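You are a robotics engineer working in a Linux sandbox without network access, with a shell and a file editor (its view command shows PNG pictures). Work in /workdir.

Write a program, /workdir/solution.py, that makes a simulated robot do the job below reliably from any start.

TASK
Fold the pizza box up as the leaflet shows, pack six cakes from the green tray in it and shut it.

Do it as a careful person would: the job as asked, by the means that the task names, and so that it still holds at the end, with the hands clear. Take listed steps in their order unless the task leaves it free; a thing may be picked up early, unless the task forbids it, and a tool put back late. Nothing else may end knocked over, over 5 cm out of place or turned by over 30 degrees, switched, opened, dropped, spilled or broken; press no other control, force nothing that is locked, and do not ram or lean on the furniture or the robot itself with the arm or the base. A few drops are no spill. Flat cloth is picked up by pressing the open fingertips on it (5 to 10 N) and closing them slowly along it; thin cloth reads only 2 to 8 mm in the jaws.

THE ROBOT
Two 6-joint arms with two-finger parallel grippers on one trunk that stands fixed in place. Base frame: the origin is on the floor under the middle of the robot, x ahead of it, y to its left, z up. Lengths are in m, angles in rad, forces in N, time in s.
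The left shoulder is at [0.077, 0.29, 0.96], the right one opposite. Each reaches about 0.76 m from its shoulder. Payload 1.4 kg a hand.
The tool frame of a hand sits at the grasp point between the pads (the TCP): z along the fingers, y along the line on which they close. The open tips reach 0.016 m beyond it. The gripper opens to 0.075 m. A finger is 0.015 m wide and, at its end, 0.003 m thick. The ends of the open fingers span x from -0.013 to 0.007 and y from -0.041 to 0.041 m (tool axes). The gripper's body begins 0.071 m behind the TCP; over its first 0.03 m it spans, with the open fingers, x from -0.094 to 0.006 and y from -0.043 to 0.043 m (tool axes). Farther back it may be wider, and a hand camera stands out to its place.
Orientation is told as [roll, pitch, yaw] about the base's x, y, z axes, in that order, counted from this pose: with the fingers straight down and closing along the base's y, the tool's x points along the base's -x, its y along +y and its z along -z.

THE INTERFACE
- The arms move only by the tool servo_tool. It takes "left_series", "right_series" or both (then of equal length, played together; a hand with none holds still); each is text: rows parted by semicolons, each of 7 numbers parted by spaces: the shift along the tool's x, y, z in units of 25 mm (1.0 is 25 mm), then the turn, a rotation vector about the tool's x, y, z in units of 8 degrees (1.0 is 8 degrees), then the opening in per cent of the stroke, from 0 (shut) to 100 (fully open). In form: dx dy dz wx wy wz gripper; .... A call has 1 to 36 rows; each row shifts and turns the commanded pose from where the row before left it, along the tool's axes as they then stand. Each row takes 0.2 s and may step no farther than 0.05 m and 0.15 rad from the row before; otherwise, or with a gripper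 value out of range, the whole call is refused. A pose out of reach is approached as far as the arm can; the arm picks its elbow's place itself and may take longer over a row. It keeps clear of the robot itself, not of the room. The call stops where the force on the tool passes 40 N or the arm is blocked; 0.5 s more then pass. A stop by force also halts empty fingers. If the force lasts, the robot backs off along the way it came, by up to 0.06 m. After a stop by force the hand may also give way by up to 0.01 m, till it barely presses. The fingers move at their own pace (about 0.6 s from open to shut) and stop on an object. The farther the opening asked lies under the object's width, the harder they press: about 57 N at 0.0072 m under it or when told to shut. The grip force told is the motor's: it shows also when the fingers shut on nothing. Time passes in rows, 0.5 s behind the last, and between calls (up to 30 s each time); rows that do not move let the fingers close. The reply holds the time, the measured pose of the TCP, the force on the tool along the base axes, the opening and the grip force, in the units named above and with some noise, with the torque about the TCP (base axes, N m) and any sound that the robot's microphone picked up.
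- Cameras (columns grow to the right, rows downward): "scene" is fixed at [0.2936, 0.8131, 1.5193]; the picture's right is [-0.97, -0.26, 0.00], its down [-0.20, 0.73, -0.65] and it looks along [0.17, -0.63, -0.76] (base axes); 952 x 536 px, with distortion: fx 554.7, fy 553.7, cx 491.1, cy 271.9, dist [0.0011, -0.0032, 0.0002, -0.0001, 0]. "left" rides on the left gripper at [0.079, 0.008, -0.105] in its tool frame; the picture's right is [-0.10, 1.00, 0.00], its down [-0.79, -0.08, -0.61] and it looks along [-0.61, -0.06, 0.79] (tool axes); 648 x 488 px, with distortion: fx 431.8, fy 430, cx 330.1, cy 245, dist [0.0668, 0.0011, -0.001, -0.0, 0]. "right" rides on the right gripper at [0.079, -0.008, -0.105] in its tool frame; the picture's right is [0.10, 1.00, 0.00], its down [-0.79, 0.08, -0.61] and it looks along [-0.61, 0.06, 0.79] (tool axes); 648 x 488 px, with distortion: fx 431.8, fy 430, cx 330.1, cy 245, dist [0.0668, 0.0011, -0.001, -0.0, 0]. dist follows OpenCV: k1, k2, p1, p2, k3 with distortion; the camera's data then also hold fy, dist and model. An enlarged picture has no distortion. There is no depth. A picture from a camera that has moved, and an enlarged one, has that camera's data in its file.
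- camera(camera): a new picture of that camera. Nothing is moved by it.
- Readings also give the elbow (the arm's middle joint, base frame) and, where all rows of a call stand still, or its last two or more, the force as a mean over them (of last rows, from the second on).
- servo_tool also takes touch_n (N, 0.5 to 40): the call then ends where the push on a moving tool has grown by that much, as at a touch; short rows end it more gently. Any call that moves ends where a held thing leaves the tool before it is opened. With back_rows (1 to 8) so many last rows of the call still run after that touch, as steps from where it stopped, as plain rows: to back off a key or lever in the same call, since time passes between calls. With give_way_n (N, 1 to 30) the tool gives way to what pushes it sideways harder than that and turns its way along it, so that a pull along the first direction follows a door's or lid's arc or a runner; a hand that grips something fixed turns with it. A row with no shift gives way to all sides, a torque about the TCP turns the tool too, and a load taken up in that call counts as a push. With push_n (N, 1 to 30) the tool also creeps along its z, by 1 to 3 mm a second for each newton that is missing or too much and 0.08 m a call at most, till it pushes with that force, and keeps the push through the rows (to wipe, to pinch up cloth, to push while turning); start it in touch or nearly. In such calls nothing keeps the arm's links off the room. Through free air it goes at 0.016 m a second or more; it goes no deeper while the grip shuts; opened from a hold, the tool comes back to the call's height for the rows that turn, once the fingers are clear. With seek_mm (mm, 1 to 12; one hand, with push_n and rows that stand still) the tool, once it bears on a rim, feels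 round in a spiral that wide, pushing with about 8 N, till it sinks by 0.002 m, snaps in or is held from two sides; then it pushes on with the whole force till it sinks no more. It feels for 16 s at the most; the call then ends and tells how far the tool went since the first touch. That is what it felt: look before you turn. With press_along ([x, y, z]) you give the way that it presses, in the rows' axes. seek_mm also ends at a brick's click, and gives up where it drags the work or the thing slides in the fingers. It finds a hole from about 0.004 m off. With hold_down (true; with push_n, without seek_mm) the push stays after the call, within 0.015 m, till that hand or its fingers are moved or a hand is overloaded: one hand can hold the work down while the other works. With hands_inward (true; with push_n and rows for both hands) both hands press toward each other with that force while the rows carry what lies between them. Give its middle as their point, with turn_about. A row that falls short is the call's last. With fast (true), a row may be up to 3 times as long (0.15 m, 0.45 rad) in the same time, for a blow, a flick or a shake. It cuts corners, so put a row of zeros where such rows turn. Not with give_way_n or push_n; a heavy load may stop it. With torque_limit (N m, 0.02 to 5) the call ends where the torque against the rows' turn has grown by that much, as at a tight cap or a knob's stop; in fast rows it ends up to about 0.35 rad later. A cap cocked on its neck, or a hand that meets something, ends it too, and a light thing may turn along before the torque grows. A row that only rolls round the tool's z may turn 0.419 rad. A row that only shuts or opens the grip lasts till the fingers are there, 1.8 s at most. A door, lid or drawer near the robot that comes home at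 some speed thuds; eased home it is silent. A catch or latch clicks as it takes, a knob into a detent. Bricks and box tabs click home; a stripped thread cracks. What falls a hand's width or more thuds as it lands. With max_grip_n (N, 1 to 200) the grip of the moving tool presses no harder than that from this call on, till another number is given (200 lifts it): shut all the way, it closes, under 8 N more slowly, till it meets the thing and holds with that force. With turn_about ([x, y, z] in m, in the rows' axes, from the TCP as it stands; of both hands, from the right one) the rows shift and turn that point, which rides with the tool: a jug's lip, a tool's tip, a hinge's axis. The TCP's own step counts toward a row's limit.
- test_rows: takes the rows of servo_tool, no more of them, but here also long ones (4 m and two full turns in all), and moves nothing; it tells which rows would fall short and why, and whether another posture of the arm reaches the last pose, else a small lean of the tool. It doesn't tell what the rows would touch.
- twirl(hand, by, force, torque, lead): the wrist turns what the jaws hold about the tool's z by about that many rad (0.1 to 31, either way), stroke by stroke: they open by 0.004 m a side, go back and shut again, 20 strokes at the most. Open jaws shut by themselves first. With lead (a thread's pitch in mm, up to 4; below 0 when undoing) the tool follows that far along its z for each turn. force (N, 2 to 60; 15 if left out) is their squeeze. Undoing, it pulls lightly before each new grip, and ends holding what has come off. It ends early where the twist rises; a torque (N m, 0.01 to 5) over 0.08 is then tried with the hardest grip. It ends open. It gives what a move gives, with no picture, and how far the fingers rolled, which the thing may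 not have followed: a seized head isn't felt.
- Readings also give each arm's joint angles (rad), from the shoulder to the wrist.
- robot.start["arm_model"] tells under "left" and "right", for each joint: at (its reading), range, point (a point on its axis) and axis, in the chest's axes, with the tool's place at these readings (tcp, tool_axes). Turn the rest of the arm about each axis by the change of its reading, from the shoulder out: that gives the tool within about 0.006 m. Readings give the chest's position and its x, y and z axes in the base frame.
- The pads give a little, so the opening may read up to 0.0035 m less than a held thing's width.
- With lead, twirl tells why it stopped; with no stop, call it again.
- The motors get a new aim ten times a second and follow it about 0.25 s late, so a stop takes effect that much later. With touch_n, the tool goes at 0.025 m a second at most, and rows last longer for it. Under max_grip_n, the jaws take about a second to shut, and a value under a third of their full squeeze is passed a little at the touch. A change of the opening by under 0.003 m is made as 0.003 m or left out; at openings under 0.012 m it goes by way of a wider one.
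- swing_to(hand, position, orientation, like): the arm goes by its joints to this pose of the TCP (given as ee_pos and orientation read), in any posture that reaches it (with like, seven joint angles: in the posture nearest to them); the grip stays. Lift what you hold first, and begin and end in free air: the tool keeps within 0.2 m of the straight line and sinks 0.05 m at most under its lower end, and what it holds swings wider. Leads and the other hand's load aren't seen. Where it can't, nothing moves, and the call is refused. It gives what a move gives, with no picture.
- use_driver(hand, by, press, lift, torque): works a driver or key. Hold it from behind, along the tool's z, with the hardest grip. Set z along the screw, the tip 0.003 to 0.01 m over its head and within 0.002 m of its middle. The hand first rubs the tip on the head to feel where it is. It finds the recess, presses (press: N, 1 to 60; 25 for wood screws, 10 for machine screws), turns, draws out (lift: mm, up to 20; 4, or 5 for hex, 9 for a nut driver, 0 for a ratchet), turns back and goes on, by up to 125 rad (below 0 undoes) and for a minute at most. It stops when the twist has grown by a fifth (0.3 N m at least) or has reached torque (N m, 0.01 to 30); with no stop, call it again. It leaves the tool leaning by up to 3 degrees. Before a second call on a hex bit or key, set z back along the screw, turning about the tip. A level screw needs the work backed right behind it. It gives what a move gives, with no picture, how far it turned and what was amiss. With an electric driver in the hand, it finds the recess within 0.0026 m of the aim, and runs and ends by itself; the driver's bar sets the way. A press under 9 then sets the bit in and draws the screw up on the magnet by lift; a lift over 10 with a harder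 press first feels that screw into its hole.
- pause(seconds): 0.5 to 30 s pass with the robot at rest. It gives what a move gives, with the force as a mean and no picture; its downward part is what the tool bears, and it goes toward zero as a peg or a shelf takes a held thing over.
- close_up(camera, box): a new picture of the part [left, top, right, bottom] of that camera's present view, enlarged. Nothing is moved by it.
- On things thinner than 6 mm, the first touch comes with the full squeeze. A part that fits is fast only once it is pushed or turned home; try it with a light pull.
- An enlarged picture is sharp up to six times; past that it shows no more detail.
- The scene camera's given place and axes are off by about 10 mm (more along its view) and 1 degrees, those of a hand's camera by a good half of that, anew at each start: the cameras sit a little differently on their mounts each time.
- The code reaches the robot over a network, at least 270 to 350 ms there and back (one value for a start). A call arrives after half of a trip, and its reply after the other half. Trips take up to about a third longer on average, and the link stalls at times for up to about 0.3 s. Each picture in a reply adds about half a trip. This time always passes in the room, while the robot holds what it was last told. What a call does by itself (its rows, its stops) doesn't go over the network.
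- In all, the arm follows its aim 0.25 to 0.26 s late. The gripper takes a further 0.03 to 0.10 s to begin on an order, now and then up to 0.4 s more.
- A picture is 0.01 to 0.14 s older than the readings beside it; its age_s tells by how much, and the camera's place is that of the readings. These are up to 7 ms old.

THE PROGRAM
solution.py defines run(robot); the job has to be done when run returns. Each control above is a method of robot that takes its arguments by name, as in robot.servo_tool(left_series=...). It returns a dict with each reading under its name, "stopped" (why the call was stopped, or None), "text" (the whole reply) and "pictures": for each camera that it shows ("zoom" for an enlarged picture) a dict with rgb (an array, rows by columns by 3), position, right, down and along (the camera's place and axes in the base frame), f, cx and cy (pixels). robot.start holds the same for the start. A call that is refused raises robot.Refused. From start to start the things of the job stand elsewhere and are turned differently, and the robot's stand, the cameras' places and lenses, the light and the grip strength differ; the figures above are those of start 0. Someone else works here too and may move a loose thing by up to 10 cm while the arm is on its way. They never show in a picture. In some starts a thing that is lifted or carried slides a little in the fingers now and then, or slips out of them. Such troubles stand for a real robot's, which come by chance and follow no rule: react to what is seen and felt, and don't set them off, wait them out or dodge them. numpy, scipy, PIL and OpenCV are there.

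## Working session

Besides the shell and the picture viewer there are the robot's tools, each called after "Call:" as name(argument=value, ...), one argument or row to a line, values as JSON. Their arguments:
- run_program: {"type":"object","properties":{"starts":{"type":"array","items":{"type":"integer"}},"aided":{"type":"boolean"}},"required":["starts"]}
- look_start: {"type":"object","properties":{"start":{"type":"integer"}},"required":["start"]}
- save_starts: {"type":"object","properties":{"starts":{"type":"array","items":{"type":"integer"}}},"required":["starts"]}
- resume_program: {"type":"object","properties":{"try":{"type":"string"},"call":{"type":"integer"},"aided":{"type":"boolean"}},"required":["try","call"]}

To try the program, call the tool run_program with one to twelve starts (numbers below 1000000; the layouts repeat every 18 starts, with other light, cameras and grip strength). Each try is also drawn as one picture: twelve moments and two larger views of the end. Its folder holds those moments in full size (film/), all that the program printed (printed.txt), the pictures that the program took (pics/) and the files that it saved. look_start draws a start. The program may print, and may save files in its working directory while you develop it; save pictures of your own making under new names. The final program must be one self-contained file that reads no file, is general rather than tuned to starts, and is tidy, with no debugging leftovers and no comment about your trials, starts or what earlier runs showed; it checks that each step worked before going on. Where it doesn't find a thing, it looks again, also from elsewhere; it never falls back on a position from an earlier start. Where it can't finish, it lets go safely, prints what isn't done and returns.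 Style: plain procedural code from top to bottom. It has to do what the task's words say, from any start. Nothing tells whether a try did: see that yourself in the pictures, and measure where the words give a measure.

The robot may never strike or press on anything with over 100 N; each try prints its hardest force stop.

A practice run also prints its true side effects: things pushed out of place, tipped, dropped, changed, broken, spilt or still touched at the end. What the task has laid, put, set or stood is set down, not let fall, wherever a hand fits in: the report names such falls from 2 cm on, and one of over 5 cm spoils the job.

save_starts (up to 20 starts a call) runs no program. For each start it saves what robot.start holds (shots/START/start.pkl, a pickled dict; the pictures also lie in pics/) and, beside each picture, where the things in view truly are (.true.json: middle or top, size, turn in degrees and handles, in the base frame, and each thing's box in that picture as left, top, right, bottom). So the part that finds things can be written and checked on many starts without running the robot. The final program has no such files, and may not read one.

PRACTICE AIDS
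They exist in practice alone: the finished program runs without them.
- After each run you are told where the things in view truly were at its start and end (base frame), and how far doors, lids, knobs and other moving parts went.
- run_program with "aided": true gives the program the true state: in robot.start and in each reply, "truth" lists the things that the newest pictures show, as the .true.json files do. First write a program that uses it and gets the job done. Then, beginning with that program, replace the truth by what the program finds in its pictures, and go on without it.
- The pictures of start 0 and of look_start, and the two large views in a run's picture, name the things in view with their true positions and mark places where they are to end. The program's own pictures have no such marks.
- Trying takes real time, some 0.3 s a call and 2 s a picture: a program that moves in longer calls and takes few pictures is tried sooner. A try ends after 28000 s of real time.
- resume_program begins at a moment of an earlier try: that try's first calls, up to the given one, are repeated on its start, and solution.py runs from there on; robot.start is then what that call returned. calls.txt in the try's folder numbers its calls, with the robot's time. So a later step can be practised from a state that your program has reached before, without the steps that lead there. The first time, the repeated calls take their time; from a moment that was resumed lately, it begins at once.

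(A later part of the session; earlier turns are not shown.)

```bash
cd /workdir; cat dev/main.py; cat dev/full.py; cat dev/dbg.py; cat dev/mk.sh
```

```text
def back_off():
    """After a mishap, the hands open a little, draw back and rise."""
    for hand in HANDS:
        resync(hand, min(S['reply'][hand + '_grip_width'] + 0.014, OPEN))
    for move in (lambda hand: S['aim', hand], lambda hand: hovering(hand, S['aim', hand], 0.05), lifted):
        try:
            play({hand: through(hand, [move(hand)], 0.02) + [move(hand)] * 3 for hand in HANDS}, max_grip_n=200)
        except Trouble:
            pass


def attempt(step, *arguments):
    try:
        step(*arguments)
    except Trouble as trouble:
        note('TROUBLE', trouble)  #D
        back_off()
        return False
    return True


def bring(*wishes):
    """Moves the box till it stands about as well as it can."""
    for allowance in 0.025, 0.04, 0.06:
        place, cost, present = best_place(*wishes)
        if present < cost + allowance:
            return
        stage('bring %s %.3f -> %.3f' % (np.round(place * [1000, 1000, 57.3]), present, cost), 0)  #D
        if not attempt(shift, place):
            inspect()


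def achieve(what, done, step, verify):
    """Does a step and looks at the result, till it is done."""
    for tries in range(4):
        S['tries'] = tries
        if done():
            return
        stage(what, S['tries'])  #D
        attempt(step)
        if not attempt(verify):
            verify()
    if not done():
        raise Trouble(what)


def fold(name, least, step, *hinges):
    """Folds a panel to at least this angle, or a little less after several tries. The hinges are those to be measured after each."""
    achieve('folding the ' + name, lambda: angle_of(name) >= least * (1 - 0.035 * S['tries']), step, lambda: inspect(*hinges or [name]))


def raise_and_roll():
    if angle_of('front wall') < 22:
        raise_front()
        inspect('front wall')
    roll_front()


def check_front_wall():
    rolls = [(90, 90)] + [(0, 0), (25, 0), (45, 5), (45, 35), (50, 65)] * (S['clicks'] < 2)
    inspect('front wall', 'near back ear', 'far back ear', guesses=[{'wall top': top, 'inner wall': inner} for top, inner in rolls])


def count_cakes():
    if len(S['cakes']) != 6:
        inspect()
        S['cakes'] = []
        note_cakes(overview('right', on_box(0, 0), 0, 0.36))
        find_cakes()


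def job():
    lid = 'back wall', 'lid'
    yield 'find the box and the cakes'
    if not attempt(get_bearings):
        get_bearings()
    find_cakes()
    S['tray'] = np.array(S['cakes'])
    yield 'fold up the sides'
    bring((0.39, 0.22, 17), (-0.119, -0.06))
    for where in ('near', 'far'):
        fold(where + ' side', 5, lambda: break_side(where))
    for where in ('near', 'far'):
        fold(where + ' side', 86, lambda: fold_side(where), where + ' side', where + ' front ear', where + ' back ear')
    yield 'fold in the front ears'
    aside = max(S['tray'][:, 1].max() + 0.06, 0)
    bring((0.405, 0.23 + aside, 170 * aside - 13))
    for where in ('near', 'far'):
        fold(where + ' front ear', 74, lambda: fold_ear(where, 'front'), where + ' side', where + ' front ear')
    yield 'raise the front wall and roll it over'
    fold('front wall', 5, break_front)
    fold('front wall', 30, raise_front)
    bring((0.39, 0.155, 230 * aside - 6))
    achieve('rolling over the front wall', lambda: angle_of('front wall') > 72 and S['clicks'] >= 2, raise_and_roll, check_front_wall)
    yield 'fold in the back ears'
    bring((0.39, 0.155, -6))
    for where in ('near', 'far'):
        fold(where + ' back ear', 68, lambda: fold_ear(where, 'back'))
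    yield 'raise the back wall and the lid'
    achieve('raising the lid', lambda: angle_of('back wall') > 15 and angle_of('lid') > 30, raise_lid, lambda: inspect(*lid))
    yield 'fold in the wings and the lid flap'
    for where in ('near', 'far'):
        fold(where + ' wing', 60, lambda: fold_wing(where), *lid, where + ' wing')
    fold('lid flap', 45, fold_lid_flap, *lid, 'lid flap')
    yield 'pack the cakes'
    bring((0.42, 0.115, 6))
    for left in range(5, -1, -1):
        achieve('packing the cakes', lambda: len(free_slots()) <= left, pack_cake, count_cakes)
    yield 'shut the lid'
    inspect(*lid)
    achieve('shutting the lid', lambda: angle_of('back wall') > 75 and angle_of('back wall') + angle_of('lid') > 170, shut_lid, lambda: inspect(*lid))


def run(robot):
    begin(Counted(robot))
    try:
        for task in job():
            pass
        task = 'DONE'
    except (Trouble, SystemError) as trouble:
        note('TROUBLE final', trouble)
        back_off()
    finally:
        dump()
    park('right'); park('left')
    print(task, FLAGS[:8], len(FLAGS))


import sys, pickle, copy, time, traceback
LOG, PICS, FLAGS, MOCK, AID = [], [], [], False, False
T0 = time.time()
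np.set_printoptions(suppress=True, linewidth=250)
def note(*a):
    s = ' '.join(str(x) for x in a)
    if MOCK: return print(s)
    open('dbg.txt', 'a').write(s + '\n')
    if s.startswith(('TROUBLE', 'OVERRIDE', 'AGAIN')): FLAGS.append(s[:60])
def dump():
    if not MOCK: pickle.dump(dict(LOG=LOG, PICS=PICS, clear=S['clear'].astype(np.float16)), open('log.pkl', 'wb'))
def state():
    return copy.deepcopy(({k: v for k, v in S.items() if k not in ('robot', 'reply', 'clear')}, X))
def stage(what, tried):
    note('=== %s try %d t=%.0f call %d real %.0f cpu %.0f' % (what, tried, S['reply']['time'], S.get('calls', 0), time.time() - T0, time.process_time()))
    if tried: note('AGAIN', what)
    LOG.append(({k: v for k, v in S['reply'].items() if k != 'pictures'} | {'stage': what, 'call': S.get('calls', 0)}, *state())); dump()
    if S['reply']['time'] > S.get('limit', 3300): raise SystemError('too long')
def log():
    r = S['reply']
    extra = [l for l in r['text'].split('\n') if not l.startswith(('time', 'left_', 'right_', 'chest', 'left joints', 'right joints', 'stops so far', 'hardest press')) or 'stopped' in l]
    if ''.join(extra): note('  >>', ' '.join(extra)[:260])
    LOG.append(({k: v for k, v in r.items() if k not in ('pictures', 'truth')} | {'call': -S.get('calls', 0), 'aims': [S['aim', h] for h in HANDS], 'sent': [S['sent', h] for h in HANDS], 'X': dict(X)}, None, None))
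def logpic(name, r):
    if 'truth' in r: S['reply'] = dict(S['reply'], truth=r['truth']); S.setdefault('T', {}).update(truth())
    f = sys._getframe(); by = {}
    while f: by[f.f_code.co_name] = {k: f.f_locals[k] for k in ('hinges', 'guesses') if k in f.f_locals}; f = f.f_back
    PICS.append((name, {k: v for k, v in r.items() if k != 'pictures'} | {'call': S.get('calls', 0), 'by': by}, *state()))
class Counted:
    def __init__(s, robot): s.robot, s.start = robot, robot.start
    def __getattr__(s, name):
        def call(**k):
            S['calls'] = S.get('calls', 0) + 1
            return getattr(s.robot, name)(**k)
        return call
def truth():
    return {t['name'].replace('pizza box ', '').replace('left', 'near').replace('right', 'far').replace('lid wing', 'wing'): t for t in S['reply'].get('truth', []) if t['name'] != 'cake'}
def true_box():
    b = S['T']['pizza box']; return np.array([*b['centre'][:2], (np.radians(b['yaw']) + 1.57) % np.pi - 1.57])
def ab(n): return ''.join(w[0] for w in n.split()).upper()
def show(tag='', hands=()):
    if MOCK: return
    T = truth(); r = S['reply']; s = '%s t=%.0f' % (tag, r['time'])
    if 'pizza box' in T:
        b = T['pizza box']; b = '%.0f,%.0f,%.0f/%s' % (*np.multiply(b['centre'][:2], 1000), b['yaw'], b['tilt'])
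        if b != S.get('shownbox'): s += ' box ' + b
        S['shownbox'] = b
    s += ' ' + ' '.join('%s=%.0f' % (ab(n), t['now']) for n, t in T.items() if 'now' in t and abs(t['now'] - S.get('shown' + n, 0)) > 1.4 and not S.update({'shown' + n: t['now']}))
    for h in hands:
        p, R = measured(h); o, B = box_frame(); a = S['aim', h]
        s += ' | %s d%s r%s F%s g%.0f' % (np.round(B.T @ (p - o) * 1000).astype(int), np.round(B.T @ (p - a[0]) * 1000).astype(int), np.round(B.T @ Rotation.from_matrix(R @ a[1].T).as_rotvec(degrees=True)).astype(int), np.round(B.T @ r[h + '_wrist_force']).astype(int), r[h + '_grip_width'] * 1000)
    note(s)
def peep(tag, hand):
    if not MOCK: peek(hand); show(tag, HANDS)
def peek(name):
    if not MOCK: logpic(name, {**S['reply'], **S['robot'].camera(camera=name)})
def info(tag, hand, plane, which=1):
    if MOCK: return
    F = S['reply'][hand + '_wrist_force']
    show('%s %s F%s' % (tag, np.round(fingertip(hand, plane, which) * 1000).astype(int), np.round(np.array([plane[1], UP]) @ F).astype(int)))
def bearings_info():
    if 'T' in S: S['gauge'] = (X['box'] - true_box()) * [1, 1, 0]
    note('bearings box', np.round(X['box'] * [1000, 1000, 57.3]), 'edge %.3f' % S['edge'], 'gauge', np.round(S.get('gauge', np.zeros(3)) * 1000))
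def box_error(): return np.round((X['box'] - S['gauge'] - true_box()) * [1000, 1000, 57.3], 1)
def compare(hinges, found):
    if 'gauge' not in S:
        note('  seen', np.round(X['box'] * [1000, 1000, 57.3]), ' '.join('%s %.0f' % (ab(n), angle_of(n)) for n in hinges)); return found
    e = box_error(); T = S['T']
    note('  seen', np.round(X['box'] * [1000, 1000, 57.3]), 'err', e, ' '.join('%s %.0f/%.0f' % (ab(n), angle_of(n), T[n]['now']) for n in NAMES[1:] if n in T and (n in hinges or abs(angle_of(n) - T[n]['now']) > 5)))
    if AID:
        if not found or (abs(e) > [12, 12, 4]).any(): note('OVERRIDE box', found); X['box'] = true_box() + S['gauge']
        for n in hinges:
            if n in T and abs(angle_of(n) - T[n]['now']) > 8: note('OVERRIDE', n); believe(n, T[n]['now'])
    return found or AID
def look_info(views):
    e = box_error() if 'gauge' in S else np.zeros(3)
    note('  look %.2f' % support(*views), [len(visible_rim(v)[0]) for v in views], 'err', e, *(np.round((measured(v['name'])[0] - supposing_arm(v['name'])) * 1000, 1) for v in views))
    if AID and 'gauge' in S and support(*views) < 0.42 and (abs(e) < [10, 10, 3]).all(): note('OVERRIDE look'); return True
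def supposing_arm(h):
    now = X[h]; X[h] = S['calibrated', h]; p = measured(h)[0]; X[h] = now; return p
def cakes_info(view, found):
    T = [np.array(t['centre']) + S['gauge'] for t in S['reply'].get('truth', []) if t['name'] == 'cake' and 'gauge' in S]
    note('  cakes', len(found), 'of', len(T), [tuple(int(x) for x in np.round((c - min(T, key=lambda t: np.linalg.norm(t - c)))[:2] * 1000)) for c in found if T],
         'in', [tuple(int(x) for x in np.round(box_frame()[1].T @ (c - on_box(0, 0)) * 1000))[:2] for c in found if np.linalg.norm(c - on_box(0, 0)) < 0.12])
def resume(robot, run, call):
    D = pickle.load(open('/workdir/runs/%s/log.pkl' % run, 'rb'))
    r, St, Xs = [l for l in D['LOG'] if l[0].get('call') == call][0]
    S.update(St); X.update(Xs); S['clear'] = D['clear'].astype(np.float32); S['robot'], S['reply'] = Counted(robot), robot.start
    note('resumed', r['stage'], r['time'], robot.start['time'])
WORST = {}
def check(paths):
    if not MOCK: return
    n = max(len(p) for p in paths.values()); P = {h: paths.get(h, [S['aim', h]] * n)[:36] for h in HANDS}
    where = '<'.join([f.name for f in traceback.extract_stack()[::-1] if f.name not in ('check', 'play', 'go', '<lambda>', '<module>', 'achieve', 'run', 'job', 'fold', '<listcomp>')][:2])
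    def flag(kind, value, limit):
        if value < limit: note('  !%s %.0f' % (kind, value * 1000), where)
    flag('CLOSE', min(apart(claimed('left', a), claimed('right', b)) for a, b in zip(P['left'], P['right'])), 0.028)
    flag('NEAR', min(apart(spheres('left', a), spheres('right', b)) for a, b in zip(P['left'], P['right'])), 0.02)
    for h in paths:
        B = [spheres(h, a) for a in P[h]]
        flag('REACH ' + h, min(readings(h, a)[1] for a in P[h]), 0.01)
        flag('LOW ' + h, min((C[14:, 2] - C[14:, 3]).min() for C in B) - TABLE, 0.02)
        flag('ROOM ' + h, min(leeway(h, a) for a in P[h]), 0.008)
        if ('travel' in where or 'park' in where) and not P[h][-1][3].any(): flag('CARD ' + h, min(off_card(C) for C in B), 0.005)
        if len(S['cakes']) and 'cake' not in where: flag('CAKE ' + h, min(apart(C, np.array([(*c[:2], c[2] + 0.012, 0.026) for c in S['cakes']])) for C in B), 0.005)
def plan_info(hand, how, aim, poses, merit):
    h = other(hand); busy = np.vstack([claimed(hand, p) for p in poses])
    hw = [x if isinstance(x, str) else round(float(x), 3) for x in how if not isinstance(x, (dict, tuple, np.ndarray))]
    note('plan %.2f' % merit, hand, hw, 'room%.0f/%.0f' % (min(leeway(hand, p) for p in poses) * 1000, leeway(h, aim) * 1000), 'm%.2f' % margin(hand, *poses), '| hold', np.round(box_frame()[1].T @ (aim[0] - on_box(0, 0)) * 1000).astype(int)[:2], 'lean%.0f' % np.degrees(np.arccos(-aim[1][2, 2])), 'm%.2f' % margin(h, aim), 'apart%.0f' % (apart(claimed(h, aim), busy) * 1000), 'card%.0f' % (off_card(spheres(h, aim)[2:]) * 1000), 'F%.0f' % aim[3][2])
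def mock_bearings():
    S['edge'] = S['mock edge']
def mock_cakes(view):
    S['cakes'] = list(S['mock cakes'])
#!/bin/bash
cd /workdir; cat dev/kin.py dev/card.py dev/see.py dev/see2.py dev/mot.py dev/act.py dev/dbg.py dev/two.py dev/main.py $(for f in "$@"; do echo dev/$f; done) > solution.py; python3 -m py_compile solution.py
```

```bash
cd /workdir; cat dev/act.py
```

```text
GAZE = unit([-0.36, 0.0, 0.93])
EYE = np.array([0.079, 0.0, -0.121])
OPEN = 0.075
SHOTS = {'left': [(0, -0.09, 0, 0, 15), (0.06, -0.06, -85, 0, 25), (-0.06, 0.04, -85, 0, -15), (0, 0.11, 0, 30, 0), (0, 0.06, 0, -30, 0),
                  (0.06, 0.2, 85, 0, 25), (-0.06, 0.1, 85, 0, -15), (0, 0.26, 0, 0, 0)],
         'right': [(0, -0.12, 0, 0, 15), (-0.06, -0.09, -70, 0, 10), (-0.06, -0.04, 70, 0, 10), (0, -0.04, 0, 25, 10), (0, -0.06, 0, -25, 10),
                   (-0.04, -0.12, 0, 0, -15), (0, 0.04, 0, 0, 25)]}
PARK = {'left': np.array([0.24, 0.5, 0.98]), 'right': np.array([0.26, -0.42, 0.94])}


def facing(x):
    """Axes of an upright tool whose x points this way."""
    return np.array([unit(x), cross(-UP, unit(x)), -UP]).T


def outward(hand, point):
    return unit((point - SHOULDER[hand]) * [1, 1, 0])


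def best(options):
    """The option with the highest merit, which comes first in each. On a further try a near rival may win."""
    if not (options := list(options)):
        raise Trouble('no arm reaches there')
    return max(options, key=lambda option: option[0] + 0.003 * S['tries'] * np.random.randn())


def margin(hand, *poses):
    return min(readings(hand, aim)[1] for aim in poses)


def eased(hand, aim, pivot=None, limit=60):
    """The pose, leaned toward the shoulder about its tip or a pivot as far as the arm needs to reach it."""
    pivot = aim[0] if pivot is None else pivot
    turns = (rot(cross(outward(hand, aim[0]), UP), lean) for lean in range(0, limit + 1, 2))
    poses = ((pivot + T @ (aim[0] - pivot), T @ aim[1], *aim[2:]) for T in turns)
    return next((p for p in poses if margin(hand, p) > 0.05), aim)


def viewing(hand, point, R, distance=0.3):
    return eased(hand, pose(point - R @ (EYE + GAZE * distance), R, OPEN), point)


def other(hand):
    return HANDS[hand == 'left']


def raised(hand, aim, height):
    return eased(hand, pose([*aim[0][:2], max(aim[0][2], TABLE + height)], aim[1], aim[2]))


def parked(hand):
    return pose(PARK[hand], facing(-outward(hand, PARK[hand])), S['aim', hand][2])


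def route(hand, aim):
    """A way through free air to this pose, and the room that it leaves beyond what is needed."""
    start, rest, frames = pose(*S['aim', hand][:3]), taken(other(hand), S['aim', other(hand)]), panel_frames()

    def room(p):
        balls, told = spheres(hand, p), claimed(hand, p)
        return np.array([apart(told, rest) - 0.04, off_card(balls, frames) - 0.025, min(off_room(balls), off_room(told)) - 0.015,
                         (balls[:, 2] - balls[:, 3]).min() - TABLE - 0.05, margin(hand, p) * 0.1])

    excused = np.minimum(np.minimum(room(start), room(aim)) - 0.003, 0)
    best = -np.inf, None
    for stops in [[]] + [[raised(hand, p, height) for p in (start, aim)] for height in (0.15, 0.22, 0.3)] + [
            [raised(hand, start, height), parked(hand), raised(hand, aim, height)] for height in (0.1, 0.3)]:
        q = [joints(hand, *p[:2])[0] for p in [start, *stops, aim]]
        way = [pose(*chain(hand, a + (b - a) * k)[:2], aim[2]) for a, b in zip(q, q[1:])
               for k in np.linspace(0, 1, 2 + int(np.linalg.norm((b - a) * [1.3, 1.3, 1, 1, 1, 1]) / 0.13))[1:]]
        best = max(best, (min((room(p) - excused).min() for p in way), way), key=lambda option: option[0])
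        if best[0] >= 0:
            break
    return best[::-1]


def park(hand):
    S['trim', hand] = np.zeros(3)
    go(hand, *route(hand, parked(hand))[0], step=0.045, turn=0.145)


def make_room(hand, aim, needed=False):
    """Parks the other arm if it is idle and in the way of this pose."""
    idle = S['aim', other(hand)]
    if not idle[3].any() and (needed or apart(claimed(hand, aim), claimed(other(hand), idle)) < 0.033):
        park(other(hand))


def travel(hand, aim, *then, **options):
    """Goes to a pose through free air, and on through further poses in straight lines."""
    make_room(hand, aim, route(hand, aim)[1] < 0)
    way, room = route(hand, aim)
    S['trim', hand] = np.zeros(3)
    if room < -0.005: note('TIGHT route', hand, round(room * 1000))  #D
    go(hand, *way, *then, step=0.045, turn=0.145, **options)


def picture(name):
    reply = {**S['reply'], **S['robot'].camera(camera=name)}
    logpic(name, reply)  #D
    if name in HANDS:
        take_stock(name, reply)
    return reply


def snap(name):
    reply = picture(name)
    return view_of(name, reply['pictures'][name], reply)


def overview(hand, point, back, distance):
    """A picture of this point from above, taken from farther off where the card is in the way, or an arm that holds it."""
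    def merit(aim):
        return min(apart(taken(hand, aim), taken(other(hand), rest)), 0.05) * rest[3].any() + min(off_card(spheres(hand, aim)), 0.03) + min(margin(hand, aim), 0)

    out, rest = outward(hand, point), S['aim', other(hand)]
    travel(hand, max((viewing(hand, point + [0, aside, 0], rot(out, -300 * aside) @ rot(cross(out, UP), back) @ facing(-out), distance + more)
                      for aside in (0, 0.03, 0.06, 0.09, 0.12) for more in (0, 0.025, 0.05, 0.075)), key=merit), wait=1)
    return snap(hand)


def survey(hand, pairs, ends):
    """Calibrates an arm from pictures of the flat blank."""
    replies = []
    for u, v, roll, sideways, back in SHOTS[hand]:
        point = on_box(u, v)
        out = outward(hand, point)
        aims = (viewing(hand, point, rot(out, sideways * k) @ rot(cross(out, UP), 5 + (back - 5) * k) @ rot(UP, roll) @ facing(-out)) for k in (1, 0.6, 0.2))
        if aim := next((aim for aim in aims if leeway(hand, aim) > 0.02 and margin(hand, aim) > 0.03), None):
            travel(hand, aim, wait=1)
            replies.append(picture(hand))
    views = calibrate(hand, replies, pairs, ends)
    for hand in HANDS:
        S['calibrated', hand], S['aim', hand] = X[hand], pose(*measured(hand), OPEN)
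    return views


def get_bearings():
    """Finds the blank, the leaflet and the table's edge, and calibrates both arms."""
    pictures = [view_of(name, S['reply']['pictures'][name], S['reply']) for name in ('scene', 'left')]
    for y in (0.2, 0.05, 0.35):
        if any(map(find_box, pictures)):
            S['left end'] = max(0.63, X['box'][1] + 0.47)
            find_leaflet(pictures[0])
            pairs, ends = [], []
            if (views := survey('left', pairs, ends)) and survey('right', pairs, ends):
                park('right')
                park('left')
                if MOCK: return mock_bearings()  #D
                find_edge(views)
                scene = snap('scene')
                refine([scene], {'wobble': WOBBLE * 8}, (20, 12, 6, 3))
                if support(scene) > 0.7:
                    find_leaflet(scene)
                X['wobble'] = np.zeros(6)
                bearings_info()  #D
                return
        park('right')
        view = overview('left', np.array([0.4, y, TABLE]), 10, 0.42)
        park('left')
        pictures = [snap('scene'), view]
    raise Trouble('the flat box was not found')


def inspect(*hinges, hands=HANDS[::-1], guesses=({},)):
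    """Looks at the box from above, finds it anew and measures these hinges."""
    for back, distance in (15, 0.36), (0, 0.44), (30, 0.4):
        middle = placed(RIM, RIM_PANEL)[np.isin(RIM_PANEL, [0, *map(NAMES.index, hinges)])].mean(0)
        views = [overview(hand, middle - 0.02 * outward(hand, middle), back, distance) for hand in hands]
        if MOCK: return  #D
        found = locate(views, hinges, guesses)
        found = compare(hinges, found)  #D
        X.update({hand: S['calibrated', hand] for hand in hands})
        if found:
            return
    raise Trouble('the box was lost from sight')


def look(*hands, hinges=()):
    """A last look from just over the work, which may also measure hinges anew."""
    if MOCK: return  #D
    views = [snap(hand) for hand in hands]
    X.update({hand: S['calibrated', hand] for hand in hands})
    fit(views, [], np.array([0.003, 0.003, 0.02]), (10, 6, 3))
    for name in hinges:
        X.update(max(likely_angles(views, name, dict(X)), key=lambda option: option[0])[1])
    if look_info(views): return  #D
    if support(*views) < 0.42:
        raise Trouble('the box is not where it was')


def nearest_cake(point, within):
    cakes = [cake for cake in S['cakes'] if np.linalg.norm((cake - point)[:2]) < within]
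    return min(cakes, key=lambda cake: np.linalg.norm(cake - point), default=None)


def note_cakes(view):
    """Brings the list of cakes up to date. A far view only confirms a known cake, and a slanting one does not see behind the box's walls."""
    if MOCK: return mock_cakes(view)  #D
    eye, found = lens(view)[0], cakes_in(view)
    cakes_info(view, found)  #D
    for i, fresh in enumerate(found):
        if np.linalg.norm(fresh - eye) > 0.34 and (known := nearest_cake(fresh, 0.025)) is not None:
            found[i] = known
    for cake in S['cakes']:
        shown = sample(view['open'], project(view, cake + CUBE[None] * [0.02, 0.02, 0] + UP * 0.028)).all()
        steep = unit(eye - cake)[2] > (0.9 if np.linalg.norm(cake - on_box(0, 0)) < 0.12 else 0.55)
        if not (shown and steep) and all(np.linalg.norm(cake - fresh) > 0.04 for fresh in found):
            found.append(cake)
    S['cakes'] = found


def find_cakes():
    """Looks over the table to the right of the box, and farther round, till six cakes are known."""
    for shift in (0, 0), (0, 0), (-0.09, 0), (0.07, -0.08), (0.07, 0.1), (-0.05, -0.14), (-0.05, 0.18):
        loose = [cake for cake in S['cakes'] if np.linalg.norm(cake - on_box(0, 0)) > 0.13]
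        middle = np.mean(loose, 0) if loose else np.array([0.42, max(X['box'][1] - 0.36, -0.25), TABLE])
        point = np.clip(middle + [*shift, 0], [0.3, -0.35, 0], [0.6, 0.2, 1])
        note_cakes(overview('right', point, 10, 0.4))
        if len(S['cakes']) == 6:
            return
    raise Trouble('six cakes were not found')
```

```bash
cd /workdir; cat dev/see.py dev/see2.py
```

```text
ARM_DOUBT = np.array([0.015, 0.018, 0.014, 0.04, 0.04, 0.04, 0.008, 0.006, 0.006, 0.004, 0.004, 0.007, 0.008, 0.008, 0.008])
SAG = np.array([(0, 0, 0), (0.005, 0.003, 0.001), (0, 0.01, 0.003), (0, 0, 0.016), (0, 0, 0), (0, 0, 0)])
NUDGE = 0.25 * ARM_DOUBT * (np.arange(15) < 9) + 1e-6
WOBBLE = np.array([0.001, 0.001, 0.001, 0.005, 0.005, 0.005])
BOX_DOUBT = np.array([0.05, 0.05, 0.3])
PALE = np.float32([-0.5, 1.0, 0.5])
CUBE = np.array([(x, y, z) for x in (-1, 1) for y in (-1, 1) for z in (-1, 1)])
FINGER = np.array([(0.006, -0.001, 0.001), (0.006, 0.004, 0.001), (-0.012, 0.004, 0.001), (-0.012, -0.001, 0.001), (0.008, -0.003, -0.076),
                   (0.008, 0.027, -0.076), (-0.085, -0.003, -0.072), (-0.085, 0.02, -0.072), (0.008, 0.027, -0.065)])
FINGER_ENDS = np.array([(0.005, -0.0395, 0.0), (0.005, 0.0395, 0.0)])
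FINGER_OUTLINES = [[(-50, 62), (-38, 48), (-6, 2), (0, 0), (6, 2), (12, 24), (13, 64)], [(-4, 66), (-8, 24), (-6, 3), (0, 0), (7, 3), (45, 51), (60, 64)]]


def read_pose(reply, hand):
    R = Rotation.from_euler('xyz', reply[hand + '_orientation']).as_matrix() @ DOWN
    return np.array(reply[hand + '_ee_pos']) + R @ TIP, R


def joint_errors(hand, q):
    """How far the joints stand from their readings: by their offsets, and sagging under the arm's weight."""
    return X[hand][:6] + SAG @ np.sin(np.cumsum(q[1:4]) - [0, 0.2405, 0])


def true_pose(hand, tip, R):
    q = joints(hand, tip, R)[0]
    tip, R = chain(hand, q + joint_errors(hand, q))[:2]
    return tip + X[hand][6:9], R


def blot(view, points):
    hull = cv2.convexHull(np.clip(project(view, points), -9999, 9999).astype(np.int32))
    cv2.fillPoly(view['open'], [hull], 0)
    cv2.polylines(view['open'], [hull], True, 0, 16)


def view_of(name, picture, reply):
    """A picture with what is needed to place its camera, the logarithms of its colours, and where it is free of the robot."""
    view = dict(picture, name=name, panels=NAMES, axes=np.array([picture['right'], picture['down'], picture['along']], float).T)
    view['logs'] = np.log(cv2.GaussianBlur(np.asarray(picture['rgb'], np.float32), (0, 0), 1.0) + 5)
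    view['open'] = np.zeros(view['logs'].shape[:2], np.float32)
    view['open'][4:410 if name in HANDS else -4, 4:-4] = 1
    if name in HANDS:
        view['tool'] = read_pose(reply, name)
    eye, axes = lens(view)
    for hand in HANDS:
        tip, R = true_pose(hand, *read_pose(reply, hand))
        for sign in (-1, 1):
            blot(view, tip + ((FINGER + [0, reply[hand + '_grip_width'] / 2, 0]) * [1, sign, 1]) @ R.T)
        for *centre, radius in spheres(hand, (tip, R, reply[hand + '_grip_width']))[10:] if hand != name else []:
            if unit(centre - eye) @ axes[:, 2] > 0.55:
                blot(view, centre + CUBE * radius)
    return view


def lens(view):
    """Place and axes of a view's camera under the present estimates."""
    position, axes = np.array(view['position'], float), view['axes']
    seat = X[view['name']][-6:] + X['wobble'] if view['name'] in HANDS else X['wobble']
    position, axes = position + axes @ seat[:3], axes @ turned(seat[3:])
    if view['name'] in HANDS:
        tip, R = true_pose(view['name'], *view['tool'])
        change = R @ view['tool'][1].T
        position, axes = tip + change @ (position - view['tool'][0]), change @ axes
    return position, axes


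def project(view, points):
    position, axes = lens(view)
    q = (points - position) @ axes
    xy = q[..., :2] / np.maximum(q[..., 2:], 0.01)
    k = view.get('dist', (0, 0))
    r2 = np.minimum((xy ** 2).sum(-1, keepdims=True), 2.0)
    return xy * (1 + k[0] * r2 + k[1] * r2 ** 2) * [view['f'], view.get('fy', view['f'])] + [view['cx'], view['cy']]


def sample(image, pixels):
    flat = np.clip(pixels, -9999, 9999).reshape(-1, pixels.shape[-2], 2).astype(np.float32)
    return cv2.remap(image, flat, None, cv2.INTER_LINEAR, borderMode=cv2.BORDER_REPLICATE).reshape(pixels.shape[:-1] + image.shape[2:])


def visible_rim(view):
    """Those points on the cut edges and bent creases of the view's panels that the camera sees: their places in the blank, their panels,
    their pixels, the normals there, and whether they lie flat on the table."""
    eye = lens(view)[0]
    turns, shifts = frames = panel_frames()
    eyes = np.einsum('nji,nj->ni', turns, eye - shifts)
    sharp = np.array([True] + [angle_of(name) > 25 for name in NAMES[1:]])
    keep = np.isin(NAMES, view['panels'])[RIM_PANEL] & sharp[RIM_HINGE]
    points, inward, panel = RIM[keep], RIM_INWARD[keep], RIM_PANEL[keep]
    points[:, 2] += np.sign(eyes[panel, 2] - HALF_CARD) * HALF_CARD
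    world = placed(points, panel, frames)
    pixels = project(view, world)
    seen = sample(view['open'], pixels[None])[0] > 0.5
    for k in np.flatnonzero(~np.isclose(turns[:, 2, 2], 1, atol=0.002) | (shifts[:, 2] > TABLE + 0.01)):
        local = (world - shifts[k]) @ turns[k]
        part = (HALF_CARD - local[:, 2]) / (eyes[k, 2] - local[:, 2] + 1e-9)
        seen &= ~((panel != k) & (part > 0) & (part < 1) & inside(OUTLINES[k], local + part[:, None] * (eyes[k] - local)))
    along, across = (project(view, placed(points + way * 0.001, panel, frames)) - pixels for way in (np.cross(inward, UP), inward))
    length = np.linalg.norm(along, axis=1, keepdims=True) + 1e-9
    normal = along[:, ::-1] * [-1, 1] / length * np.sign(along[:, :1] * across[:, 1:] - along[:, 1:] * across[:, :1])
    seen &= length[:, 0] * np.linalg.norm(world - eye, axis=1) > 0.00045 * view['f']
    flat = (world[:, 2] < TABLE + 0.005) & (RIM_HINGE[keep] == 0)
    return [column[seen] for column in (points, panel, pixels, normal, flat)]


def colour_steps(view, pixels, normal, offsets):
    """How the picture's colours change across the rim, at these offsets along each normal."""
    places, along = pixels[:, None] + normal[:, None] * offsets[:, None], normal[:, None, ::-1] * [-2, 2]
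    steps = sum(side * sample(view['logs'], places + side * 1.5 * normal[:, None] + k * along) for k in (-1, 0, 1) for side in (-1, 1)) / 3
    return steps * sample(view['open'], places)[..., None]


def contrast(steps, flat):
    """Flat card is mostly paler than the table."""
    return np.maximum(steps @ PALE * flat[:, None], np.linalg.norm(steps, axis=2) * np.where(flat, 0.45, 0.6)[:, None])


def match(view, reach):
    """Pairs the visible rim points with the picture's edges within reach (pixels)."""
    points, panel, pixels, normal, flat = visible_rim(view)
    if not len(points):
        return view, points, panel, pixels, normal, 0
    offsets = np.arange(-reach, reach + 0.1, 0.5)
    strength = 1 - 0.12 / (0.12 + contrast(colour_steps(view, pixels, normal, offsets), flat))
    best = (strength * np.exp(-0.5 * (offsets / reach) ** 2 * ((reach > 4) | ~flat[:, None]))).argmax(1)
    good = (strength[np.arange(len(best)), best] > 0.28) & (best > 0) & (best < len(offsets) - 1)
    return view, points[good], panel[good], (pixels + normal * offsets[best][:, None])[good], normal[good], len(points)


def misfit(pairs):
    frames = panel_frames()
    return np.concatenate([[]] + [((project(view, placed(points, panel, frames)) - pixels) * normal).sum(1) for view, points, panel, pixels, normal, _ in pairs])


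def solve(pairs, priors, scale, ends=(), weight=0.5):
    """Adjusts the estimates named in priors (name: (expected value, doubt)) to the paired points and the ends of the fingers."""
    centre, doubt = (np.concatenate([np.broadcast_to(prior[k], X[name].shape) for name, prior in priors.items()]) for k in (0, 1))
    cuts = np.cumsum([len(X[name]) for name in priors])[:-1]

    def residual(x):
        X.update(zip(priors, np.split(centre + x * doubt, cuts)))
        error = misfit(pairs) / scale
        return np.concatenate([weight * np.sign(error) * np.sqrt(np.log1p(error ** 2)), x, finger_misfit(ends)])

    residual(least_squares(residual, (np.concatenate([X[name] for name in priors]) - centre) / doubt, max_nfev=12, xtol=1e-4).x)


def refine(views, doubts, reaches=(12, 7, 4, 3)):
    priors = {name: (X[name].copy(), doubt) for name, doubt in doubts.items()}
    for reach in reaches:
        solve([match(view, reach) for view in views], priors, max(1.2, reach / 3))


def support(*views):
    """What part of the rim points in view lie on edges of the pictures; toward a half where there are few."""
    pairs = [match(view, 3) for view in views]
    return ((abs(misfit(pairs)) < 2).sum() + 10) / (sum(pair[-1] for pair in pairs) + 20)


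def edge_field(view, blur):
    """For each pixel, the doubled direction of the edges near it, and the slope toward pale."""
    slopes = np.gradient(view['logs'], axis=(1, 0))
    xx, yy, xy = ((a * b).sum(2) for a, b in (slopes[:1] * 2, slopes[1:] * 2, slopes))
    lines = np.dstack([xx - yy, 2 * xy]) * (view['open'] / (xx + yy + 0.03 ** 2))[..., None]
    field = cv2.GaussianBlur(np.dstack([lines * 0.06, *(slope @ PALE * view['open'] for slope in slopes)]), (0, 0), blur) * np.float32(2.5 * blur)
    return field / (np.linalg.norm(field.reshape(*field.shape[:2], 2, 2), axis=3).repeat(2, 2) + 0.2)


def search_box(view, shift, turn, step):
    """Puts the box where its rim fits the picture best, within this shift and turn."""
    points, panel, _, normal, flat = (column[::2] for column in visible_rim(dict(view, open=np.ones_like(view['open']))))
    centre = box_frame()[0]
    world = placed(points, panel) - centre
    field = edge_field(view, np.clip(0.4 * step * view['f'] / np.linalg.norm(lens(view)[0] - centre), 1.5, 8))
    steps = np.arange(-round(shift / step), round(shift / step) + 1) * step
    shifts = np.stack(np.meshgrid(steps, steps, [0.0]), -1).reshape(-1, 3)
    best = -np.inf
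    for angle in np.arange(-round(turn / step / 4), round(turn / step / 4) + 1) * step * 4:
        a = np.arctan2(normal[:, 1], normal[:, 0]) - angle
        pattern = np.c_[np.cos(2 * a), np.sin(2 * a), 0.5 * flat * np.cos(a), 0.5 * flat * np.sin(a)]
        score = np.einsum('snk,nk->s', sample(field, project(view, centre + world @ turned(UP * angle).T + shifts[:, None])), pattern)
        if score.max() > best:
            best, change = score.max(), [*shifts[score.argmax()][:2], angle]
    X['box'] = X['box'] + change


def finger_pixels(hand, views):
    """Where the ends of the open fingers are in that hand's pictures."""
    slopes = [np.sqrt(sum((d ** 2).sum(2) for d in np.gradient(view['logs'], axis=(0, 1)))) for view in views]
    edges = sum(slope / (slope + 0.05) for slope in slopes).astype(np.float32)
    tip, R = true_pose(hand, *views[0]['tool'])
    sign = 1 if hand == 'left' else -1
    found = []
    for outline, (x, y) in zip(FINGER_OUTLINES[::sign], project(views[0], tip + FINGER_ENDS @ R.T).astype(int)):
        pattern = cv2.polylines(np.zeros((141, 141), np.float32), [np.int32(np.multiply(outline, [sign, 1]) + 70)], False, 1, 2)
        score = cv2.filter2D(edges, -1, pattern - cv2.GaussianBlur(pattern, (0, 0), 3))[y - 60:y + 61, x - 60:x + 61]
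        found.append(np.add(cv2.minMaxLoc(score)[3], [x - 60, y - 60]))
    return np.array(found)


def finger_misfit(ends):
    """How far the ends of the fingers, given as (view, pixels) for each hand, are seen from where they should be."""
    poses = ((view, pixels, *true_pose(view['name'], *view['tool'])) for view, pixels in ends)
    return np.ravel([project(view, tip + FINGER_ENDS @ R.T) - pixels for view, pixels, tip, R in poses]) / 1.5


def calibrate(hand, replies, pairs, ends):
    """Adds an arm's pictures of its fingers and of the box to the evidence and solves for the arms' errors and the box's place.
    Returns the views, if they agree with the result."""
    views = [view_of(hand, reply['pictures'][hand], reply) for reply in replies]
    ends.append((views[0], finger_pixels(hand, views)))
    solve([], {hand: (0, ARM_DOUBT)}, 1, ends[-1:])
    views = [view_of(hand, reply['pictures'][hand], reply) for reply in replies]
    own, priors = [], {hand: (0, ARM_DOUBT), **({} if pairs else {'box': (X['box'], BOX_DOUBT)})}
    for view in views:
        box, arm = X['box'], X[hand]
        for pitch, swing in itertools.product((0, 0.05, -0.05, 0.1, -0.1), (0, 0.06, -0.06)) if not own else [(0, 0)]:
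            X[hand] = arm + pitch * np.eye(15)[3] + swing * np.eye(15)[4]
            search_box(view, 0.05 if not own else 0.03, 0.16, 0.005)
            refine([view], {'box': BOX_DOUBT, 'wobble': WOBBLE * 10}, (16, 10, 6, 3))
            found = [match(view, 3)] if support(view) > 0.68 else []
            X['box'], X[hand], X['wobble'] = box, arm, np.zeros(6)
            if found:
                own += found
                solve(own, priors, 20, ends[-1:])
                break
    pairs += own
    solve(pairs, {'box': (X['box'], BOX_DOUBT), **{view['name']: (0, ARM_DOUBT) for view, _ in ends}}, 3, ends)
    note('calibrated', hand, len(replies), len(own), round(np.mean(abs(misfit(own)) < 5), 2), np.round(X[hand] * 1000))  #D
    return views if own and np.mean(abs(misfit(own)) < 5) * len(own) > 0.65 * len(views) else []


def evidence(view, slack):
    """The log odds that the rim lies on sharp edges of the picture, give or take some pixels, and how much of it is in view.
    Rim points that fall together count once."""
    _, _, pixels, normal, flat = visible_rim(view)
    if not len(pixels):
        return np.zeros(2)
    steps = colour_steps(view, pixels, normal, np.arange(-slack - 4.5, slack + 4.6, 1.5))
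    sharp = contrast(steps[:, 3:-3] - (steps[:, :-6] + steps[:, 6:]) / 2, flat).max(1)
    weights = 1 / np.exp(-cdist(pixels, pixels, 'sqeuclidean') / 18).sum(1)
    return np.array([1.5 * np.log(np.clip(sharp / 0.1, 0.19, 2.7)) @ weights, weights.sum()])


def agreement(views, slack=1.5):
    return sum(evidence(view, slack) for view in views)


def without(views, hinges):
    """The views, leaving out the panels that turn with these hinges."""
    return [dict(view, panels=[name for name in NAMES if set(lineage(name)).isdisjoint(hinges)]) for view in views]


def likely_angles(views, name, state):
    """The estimates with this hinge at each angle where the pictures agree better than just beside it, and how well."""
    X.update(state)
    outline = PANELS[name][1]
    span = np.ptp(np.vstack([PANELS[other][1] for other in views[0]['panels'] if name in lineage(other)]) @ cross(UP, unit(outline[1] - outline[0])))
    options = []
    for angle in np.arange(-45 if name.endswith('ear') else 0, 112, np.degrees(0.004 / max(span, 0.04))):
        believe(name, angle)
        options.append((agreement(views, 3)[0], dict(X)))
    return [option for i, option in enumerate(options) if option[0] >= max(odds for odds, _ in options[max(i - 1, 0):i + 2])]


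def fit(views, hinges, doubt, reaches):
    """Adjusts the box's place, these hinges and, a little, the arms that took the views."""
    priors = {'box': (X['box'], doubt), **{view['name']: (S['calibrated', view['name']], NUDGE) for view in views}, **{name: (X[name], 10.0) for name in hinges}}
    for reach in reaches:
        solve([match(view, reach) for view in views], priors, max(1.2, reach / 3), weight=0.2)


def locate(views, hinges, guesses):
    """Finds the box by its known panels, near where it was or else farther off. Then measures these hinges one by one, keeping the
    likeliest few shapes, starting from each guess at further hinges. True if the box was found."""
    before, unknown, fits = dict(X), [*hinges, *guesses[0]], []
    known = without(views, unknown)
    for search, view in itertools.product([(0.024, 0.12, 0.004), (0.06, 0.25, 0.005), (0.14, 0.7, 0.007)], known):
        X.update(before)
        search_box(view, *search)
        fit(known, [], BOX_DOUBT, (16, 10, 6, 3))
        fits.append((*agreement(known), dict(X)))
        odds, count, state = max(fits, key=lambda option: option[0])
        if odds > count * (0.9 - 0.1 * len(fits)):
            break
    note('locate', hinges, np.round([odds / max(count, 1) for odds, count, _ in fits], 2))  #D
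    S['fits'] = [odds / max(count, 1) for odds, count, _ in fits]  #D
    shapes = [{**state, **{name: np.array([angle], float) for name, angle in guess.items()}} for guess in guesses]
    for i, name in enumerate(hinges):
        options = [option for state in shapes for option in likely_angles(without(views, hinges[i + 1:]), name, state)]
        shapes = [state for _, state in sorted(options, key=lambda option: -option[0])[:3]]
    fits = []
    for state in shapes:
        X.update(state)
        fit(views, unknown, BOX_DOUBT, (6, 4, 3))
        fits.append((*agreement(views), dict(X)))
    odds, count, state = max(fits, key=lambda option: option[0])
    S['fits'].append(odds / max(count, 1))  #D
    X.update(state if odds > 0.15 * count else before)
    return odds > 0.15 * count


CELL = 0.002
GRID = np.stack(np.meshgrid(np.arange(0.1, 0.9, CELL), np.arange(-0.6, 0.75, CELL), [TABLE]), -1)[:, :, 0]


def from_above(view, height):
    """A picture's colours and where it is free of the robot, drawn over a grid at this height above the table."""
    pixels = project(view, GRID + UP * height)
    return sample(view['logs'], pixels), sample(view['open'], pixels)


def ring_mean(image, inner, outer):
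    radius = np.hypot(*np.mgrid[-outer:outer + 1, -outer:outer + 1])
    ring = np.float32((radius >= inner) & (radius <= outer))
    return cv2.filter2D(image, -1, ring / ring.sum())


def cakes_in(view):
    """Where cakes stand: each has an orange bar in the middle of a pale disc."""
    logs, free = from_above(view, 0.031)
    orange = logs[..., 0] - logs[..., 2]
    pale = ring_mean(orange, 6.5, 9)
    spread = np.sqrt(np.maximum(ring_mean(orange ** 2, 6.5, 9) - pale ** 2, 0))
    score = (ring_mean(orange, 0, 2) - pale - 2 * spread) * (ring_mean(free, 0, 7) > 0.95) * (S['clear'] > 0.015) * (GRID[..., 1] > -0.48)
    cakes = []
    for i, j in np.argwhere((score > 0.3) & (score == cv2.dilate(score, np.ones((15, 15))))):
        patch = np.s_[max(i - 7, 0):i + 8, max(j - 7, 0):j + 8]
        bar = orange[patch] > (orange[i, j] + pale[i, j]) / 2
        cakes.append(GRID[patch][bar].mean(0) + UP * 0.0035)
    return cakes


def table_map(view):
    """The table from above: its colours against those of the flat blank, where the blank is, and where the picture shows it."""
    logs, free = from_above(view, 0.0)
    logs, free = cv2.blur(logs, (3, 3)), free > 0.5
    local = ((GRID - box_frame()[0]) @ box_frame()[1]).reshape(-1, 3)
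    card = np.any([inside(outline, local) for outline in OUTLINES], 0).reshape(free.shape)
    return logs - np.median(logs[card & free], 0), card, free


def find_leaflet(view):
    """Maps how far each place on the table is from the white leaflet behind the blank."""
    logs, card, free = table_map(view)
    red, green, blue = np.moveaxis(logs, 2, 0)
    white = (blue - red > 0.15) & (blue > -0.1) & (green - red < 0.3) & free & ~card & (GRID[..., 0] > X['box'][0] + 0.1) & (GRID[..., 1] > -0.33)
    patches = cv2.findContours(cv2.morphologyEx(np.uint8(white), cv2.MORPH_CLOSE, np.ones((5, 5))), cv2.RETR_EXTERNAL, cv2.CHAIN_APPROX_SIMPLE)[0]
    if patches:
        region = cv2.fillPoly(np.zeros(white.shape, np.uint8), [cv2.convexHull(max(patches, key=cv2.contourArea))], 1)
        S['clear'] = (cv2.distanceTransform(1 - region, cv2.DIST_L2, 5) - cv2.distanceTransform(region, cv2.DIST_L2, 5)) * CELL


def find_box(view):
    """Searches a picture of the table for the box; True if it is there."""
    X['box'] = np.array([0.44, 0.18, 0.0])
    search_box(view, 0.24, 0.9, 0.008)
    refine([view], {'box': BOX_DOUBT, 'wobble': WOBBLE * 8}, (7, 4, 3))
    found = support(view) > 0.8
    X['wobble'] = np.zeros(6)
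    return found


def find_edge(views):
    """Finds how far ahead the table begins: its wood is warmer in colour than the floor and the robot."""
    beside, table, seen = abs(GRID[..., 1] - X['box'][1]) < 0.2, 1.0, 1.0
    for logs, card, free in map(table_map, views):
        table = table + (((logs[..., 0] - logs[..., 2] > -0.1) | card) & free & beside).sum(0)
        seen = seen + (free & beside).sum(0)
    S['edge'] = GRID[0, (table < 0.5 * seen) & (GRID[0, :, 0] < X['box'][0] - 0.13), 0].max(initial=0.1)
```

```bash
cd /workdir; ls runs/083_start69 runs/083_start69/pics; cat runs/083_start69/calls.txt | cut -c1-150; for s in 57 67; do echo ---- $s; grep -n -E "cake|set " runs/083_start$s/dbg.txt | cut -c1-230 | tail -75; done
```

```text
runs/083_start69:
calls.txt
dbg.txt
film
film.png
log.pkl
pics
printed.txt
solution.py

runs/083_start69/pics:
000_left.json
000_left.png
000_right.json
000_right.png
000_scene.json
000_scene.png
004_left.json
004_left.png
007_scene.json
007_scene.png
011_left.json
011_left.png
014_scene.json
014_scene.png
018_left.json
018_left.png
021_scene.json
021_scene.png
1 8.5 s servo_tool
2 10.6 s servo_tool
3 11.0 s camera
4 14.4 s servo_tool
5 14.8 s camera
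6 22.3 s servo_tool
7 26.4 s servo_tool
8 26.8 s camera
9 30.9 s servo_tool
10 31.2 s camera
11 38.9 s servo_tool
12 41.7 s servo_tool
13 42.0 s camera
14 44.6 s servo_tool
15 45.0 s camera
16 46.8 s servo_tool
17 48.9 s servo_tool
18 50.9 s servo_tool
---- 57
4:  cakes 6 of 6 [(3, -2), (4, -1), (2, -1), (2, -3), (1, -3), (1, -2)] in []
118:set t=837  | [ 80 -77  49] d[ 0  1 -7] r[0 1 0] F[ 1  1 23] g0 | [-19 -83  19] d[-4 -4 -3] r[0 1 0] F[ 0 -1  0] g24
189:=== packing the cakes try 0 t=1487 call 476 real 1449 cpu 196
190:cake 0.6 right [378. -96.] 36 0 -15
191:  cakes 3 of 6 [(3, -1), (1, -1), (1, -1)] in []
193:cake N3.6 t=1506  | [ -59 -205   10] d[-1  1 -2] r[0 1 0] F[-1  0  1] g39
194:set N2.9 t=1518 FBE=79 | [55 34  8] d[-3 -1 -4] r[-1  1  0] F[0 0 2] g39
195:  cakes 1 of 6 [(0, -2)] in [(55, 33)]
196:=== packing the cakes try 0 t=1522 call 490 real 1481 cpu 199
197:cake 0.606 right [457. -96.] 30 0 -15
198:  cakes 1 of 6 [(2, -4)] in []
201:cake N1.2 t=1538 LF=66 | [  20 -221   10] d[-1 -2 -2] r[0 0 0] F[0 0 0] g37
202:set N1.3 t=1547  | [ 0 35  9] d[-1  0 -3] r[0 0 0] F[-3 -3  2] g37
203:  cakes 2 of 6 [(1, -1), (0, -1)] in [(2, 36), (55, 34)]
204:=== packing the cakes try 0 t=1551 call 505 real 1505 cpu 202
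205:cake 0.611 right [ 457. -173.] 18 0 0
206:  cakes 2 of 6 [(1, -4), (1, -4)] in []
208:cake N4.7 t=1565  | [   5 -298   10] d[-3  0 -2] r[0 0 0] F[0 0 1] g38
209:set N5.2 t=1574  | [-57  34  11] d[-1  1  0] r[0 0 0] F[ 0 -1  3] g38
210:  cakes 3 of 6 [(2, -1), (1, 0), (1, 0)] in [(-53, 37), (2, 37), (56, 35)]
211:=== packing the cakes try 0 t=1578 call 518 real 1527 cpu 204
212:cake 0.587 right [ 377. -174.] 30 0 15
213:  cakes 2 of 6 [(4, -3), (3, -3)] in []
216:cake N4.9 t=1595  | [ -69 -287   12] d[-1  0  0] r[0 0 0] F[-2 -1  0] g37
217:set N5.5 t=1603  | [ 54 -25  10] d[-3 -1 -1] r[-1  1  1] F[0 0 1] g37
218:  cakes 2 of 6 [(1, -5), (1, -5)] in [(56, -28), (56, 29)]
219:=== packing the cakes try 0 t=1607 call 533 real 1551 cpu 205
220:cake 0.609 right [ 376. -251.] 18 0 0
221:  cakes 2 of 6 [(3, -5), (2, -5)] in []
223:cake N3.2 t=1621 box 412,118,6/0 L=40 | [ -82 -368   10] d[-1 -2 -2] r[ 0  0 -1] F[0 1 1] g39
224:set N3.5 t=1630  | [ -1 -26   9] d[-1 -1 -3] r[0 0 1] F[-1 -2  2] g39
225:  cakes 5 of 6 [(0, -1), (0, -1), (0, -2), (-1, -1), (0, -1)] in [(1, -25), (55, -24), (-54, 36), (0, 36), (55, 33)]
226:=== packing the cakes try 0 t=1634 call 546 real 1575 cpu 206
227:cake 0.614 right [ 455. -256.] 6 0 -90
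228:  cakes 1 of 6 [(2, -4)] in []
230:cake N3.6 t=1647  | [  -5 -374    9] d[-1  1 -3] r[0 0 0] F[-1  0  2] g39
231:set N3.8 t=1656  | [-60 -25   9] d[-2 -1 -3] r[0 0 0] F[-3 -3  2] g39
232:  cakes 5 of 6 [(1, -1), (1, 0), (0, -1), (-1, -1), (0, 0)] in [(-57, -29), (1, -26), (-56, 36), (0, 35), (55, 33)]
---- 67
4:  cakes 3 of 4 [(-1, -3), (-1, -4), (-1, -3)] in []
5:  cakes 5 of 5 [(-1, -2), (-2, -2), (-1, -2), (-2, -3), (-2, -3)] in []
6:  cakes 6 of 6 [(-2, -3), (-2, -3), (-2, -4), (-1, -3), (-1, -5), (-1, -4)] in []
123:set t=836 box 401,162,-3/0  | [ 80 -78  50] d[ 0  1 -6] r[0 0 0] F[ 0  0 22] g0 | [-19 -83  20] d[-4 -4 -2] r[0 1 1] F[0 0 0] g24
194:=== packing the cakes try 0 t=1477 call 486 real 1440 cpu 198
195:cake 0.597 right [ 332. -172.] 36 15 -15
196:  cakes 2 of 3 [(-4, -2), (-5, -1)] in []
199:cake N4.6 t=1496  | [-115 -279   12] d[1 0 0] r[0 0 0] F[-1  0  0] g38
200:set N5.8 t=1509  | [55 32  6] d[-3 -3 -6] r[-1  1  0] F[-2 -2  1] g38
201:  cakes 1 of 3 [(-1, -5)] in [(54, 31)]
202:=== packing the cakes try 0 t=1512 call 502 real 1473 cpu 201
203:cake 0.601 right [ 404. -199.] 30 0 -15
204:  cakes 1 of 3 [(-3, -6)] in []
207:cake N1.4 t=1530  | [ -47 -322   12] d[-2 -1  0] r[0 0 0] F[ 0 -2  1] g38
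208:set N1.3 t=1538  | [ 0 33  7] d[-2 -1 -5] r[-1  1  0] F[-1  1  2] g38
209:  cakes 2 of 3 [(-1, -4), (-1, -4)] in [(0, 34), (54, 31)]
210:=== packing the cakes try 0 t=1542 call 517 real 1502 cpu 203
211:cake 0.606 right [ 378. -273.] 18 0 0
212:  cakes 1 of 4 [(-5, -6)] in []
214:cake N5.2 t=1556  | [ -86 -391   12] d[-2  0  0] r[0 0 0] F[0 0 2] g38
215:set N5.0 t=1566  | [-57  32   8] d[-1 -2 -3] r[0 0 0] F[-3 -3  1] g38
216:  cakes 3 of 3 [(0, -1), (-1, -1), (-1, -2)] in [(-55, 34), (1, 37), (54, 34)]
217:=== packing the cakes try 0 t=1570 call 530 real 1523 cpu 205
218:cake 0.578 right [ 304. -243.] 30 45 15
219:  cakes 1 of 4 [(-3, -2)] in []
221:cake N3.4 t=1585  | [-153 -348   12] d[-1  1  0] r[0 0 0] F[ 0 -1  1] g39
222:set N2.9 t=1594  | [ 55 -27   8] d[-2 -3 -4] r[-1  1  0] F[0 0 2] g39
223:  cakes 4 of 4 [(1, -6), (3, -6), (2, -8), (1, -8)] in [(57, -34), (-51, 25), (5, 27), (58, 25)]
224:=== packing the cakes try 0 t=1598 call 543 real 1547 cpu 207
225:cake 0.604 right [ 350. -345.] 18 0 0
226:  cakes 1 of 4 [(-5, -5)] in []
228:TROUBLE the cake has been moved
229:=== packing the cakes try 1 t=1612 call 550 real 1558 cpu 208
230:AGAIN packing the cakes
231:cake 0.603 right [ 275. -316.] 18 -60 0
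232:  cakes 2 of 5 [(-5, -5), (-5, -4)] in []
235:cake N1.4 t=1627 box 423,123,7/0  | [-191 -421   13] d[0 0 1] r[0 0 0] F[1 0 0] g38
236:set N1.7 t=1637  | [ -3 -27   7] d[-2 -2 -4] r[0 1 0] F[ 0 -2  1] g38
237:  cakes 5 of 5 [(0, -1), (-1, -1), (0, -1), (0, -3), (-1, -3)] in [(-2, -27), (56, -29), (-53, 30), (3, 32), (56, 30)]
240:  cakes 5 of 6 [(2, -1), (1, 0), (3, 0), (2, -1), (2, -2)] in [(-1, -25), (57, -27), (-51, 33), (5, 35), (59, 33)]
241:  cakes 2 of 6 [(-2, -4), (-1, -9)] in [(53, -36)]
242:=== packing the cakes try 0 t=1667 call 575 real 1603 cpu 211
243:cake 0.612 right [ 362. -288.] 6 0 -90
244:  cakes 1 of 6 [(-4, -5)] in []
246:cake N2.6 t=1678  | [-109 -400   10] d[-2  0 -2] r[0 0 0] F[0 0 0] g40
247:set N2.9 t=1687  | [-59 -26   7] d[-2 -3 -5] r[-1  0 -1] F[-1 -2  2] g40
248:  cakes 4 of 6 [(1, -1), (0, -1), (0, -1), (0, -2)] in [(-56, -30), (-4, -27), (2, 34), (56, 31)]
```

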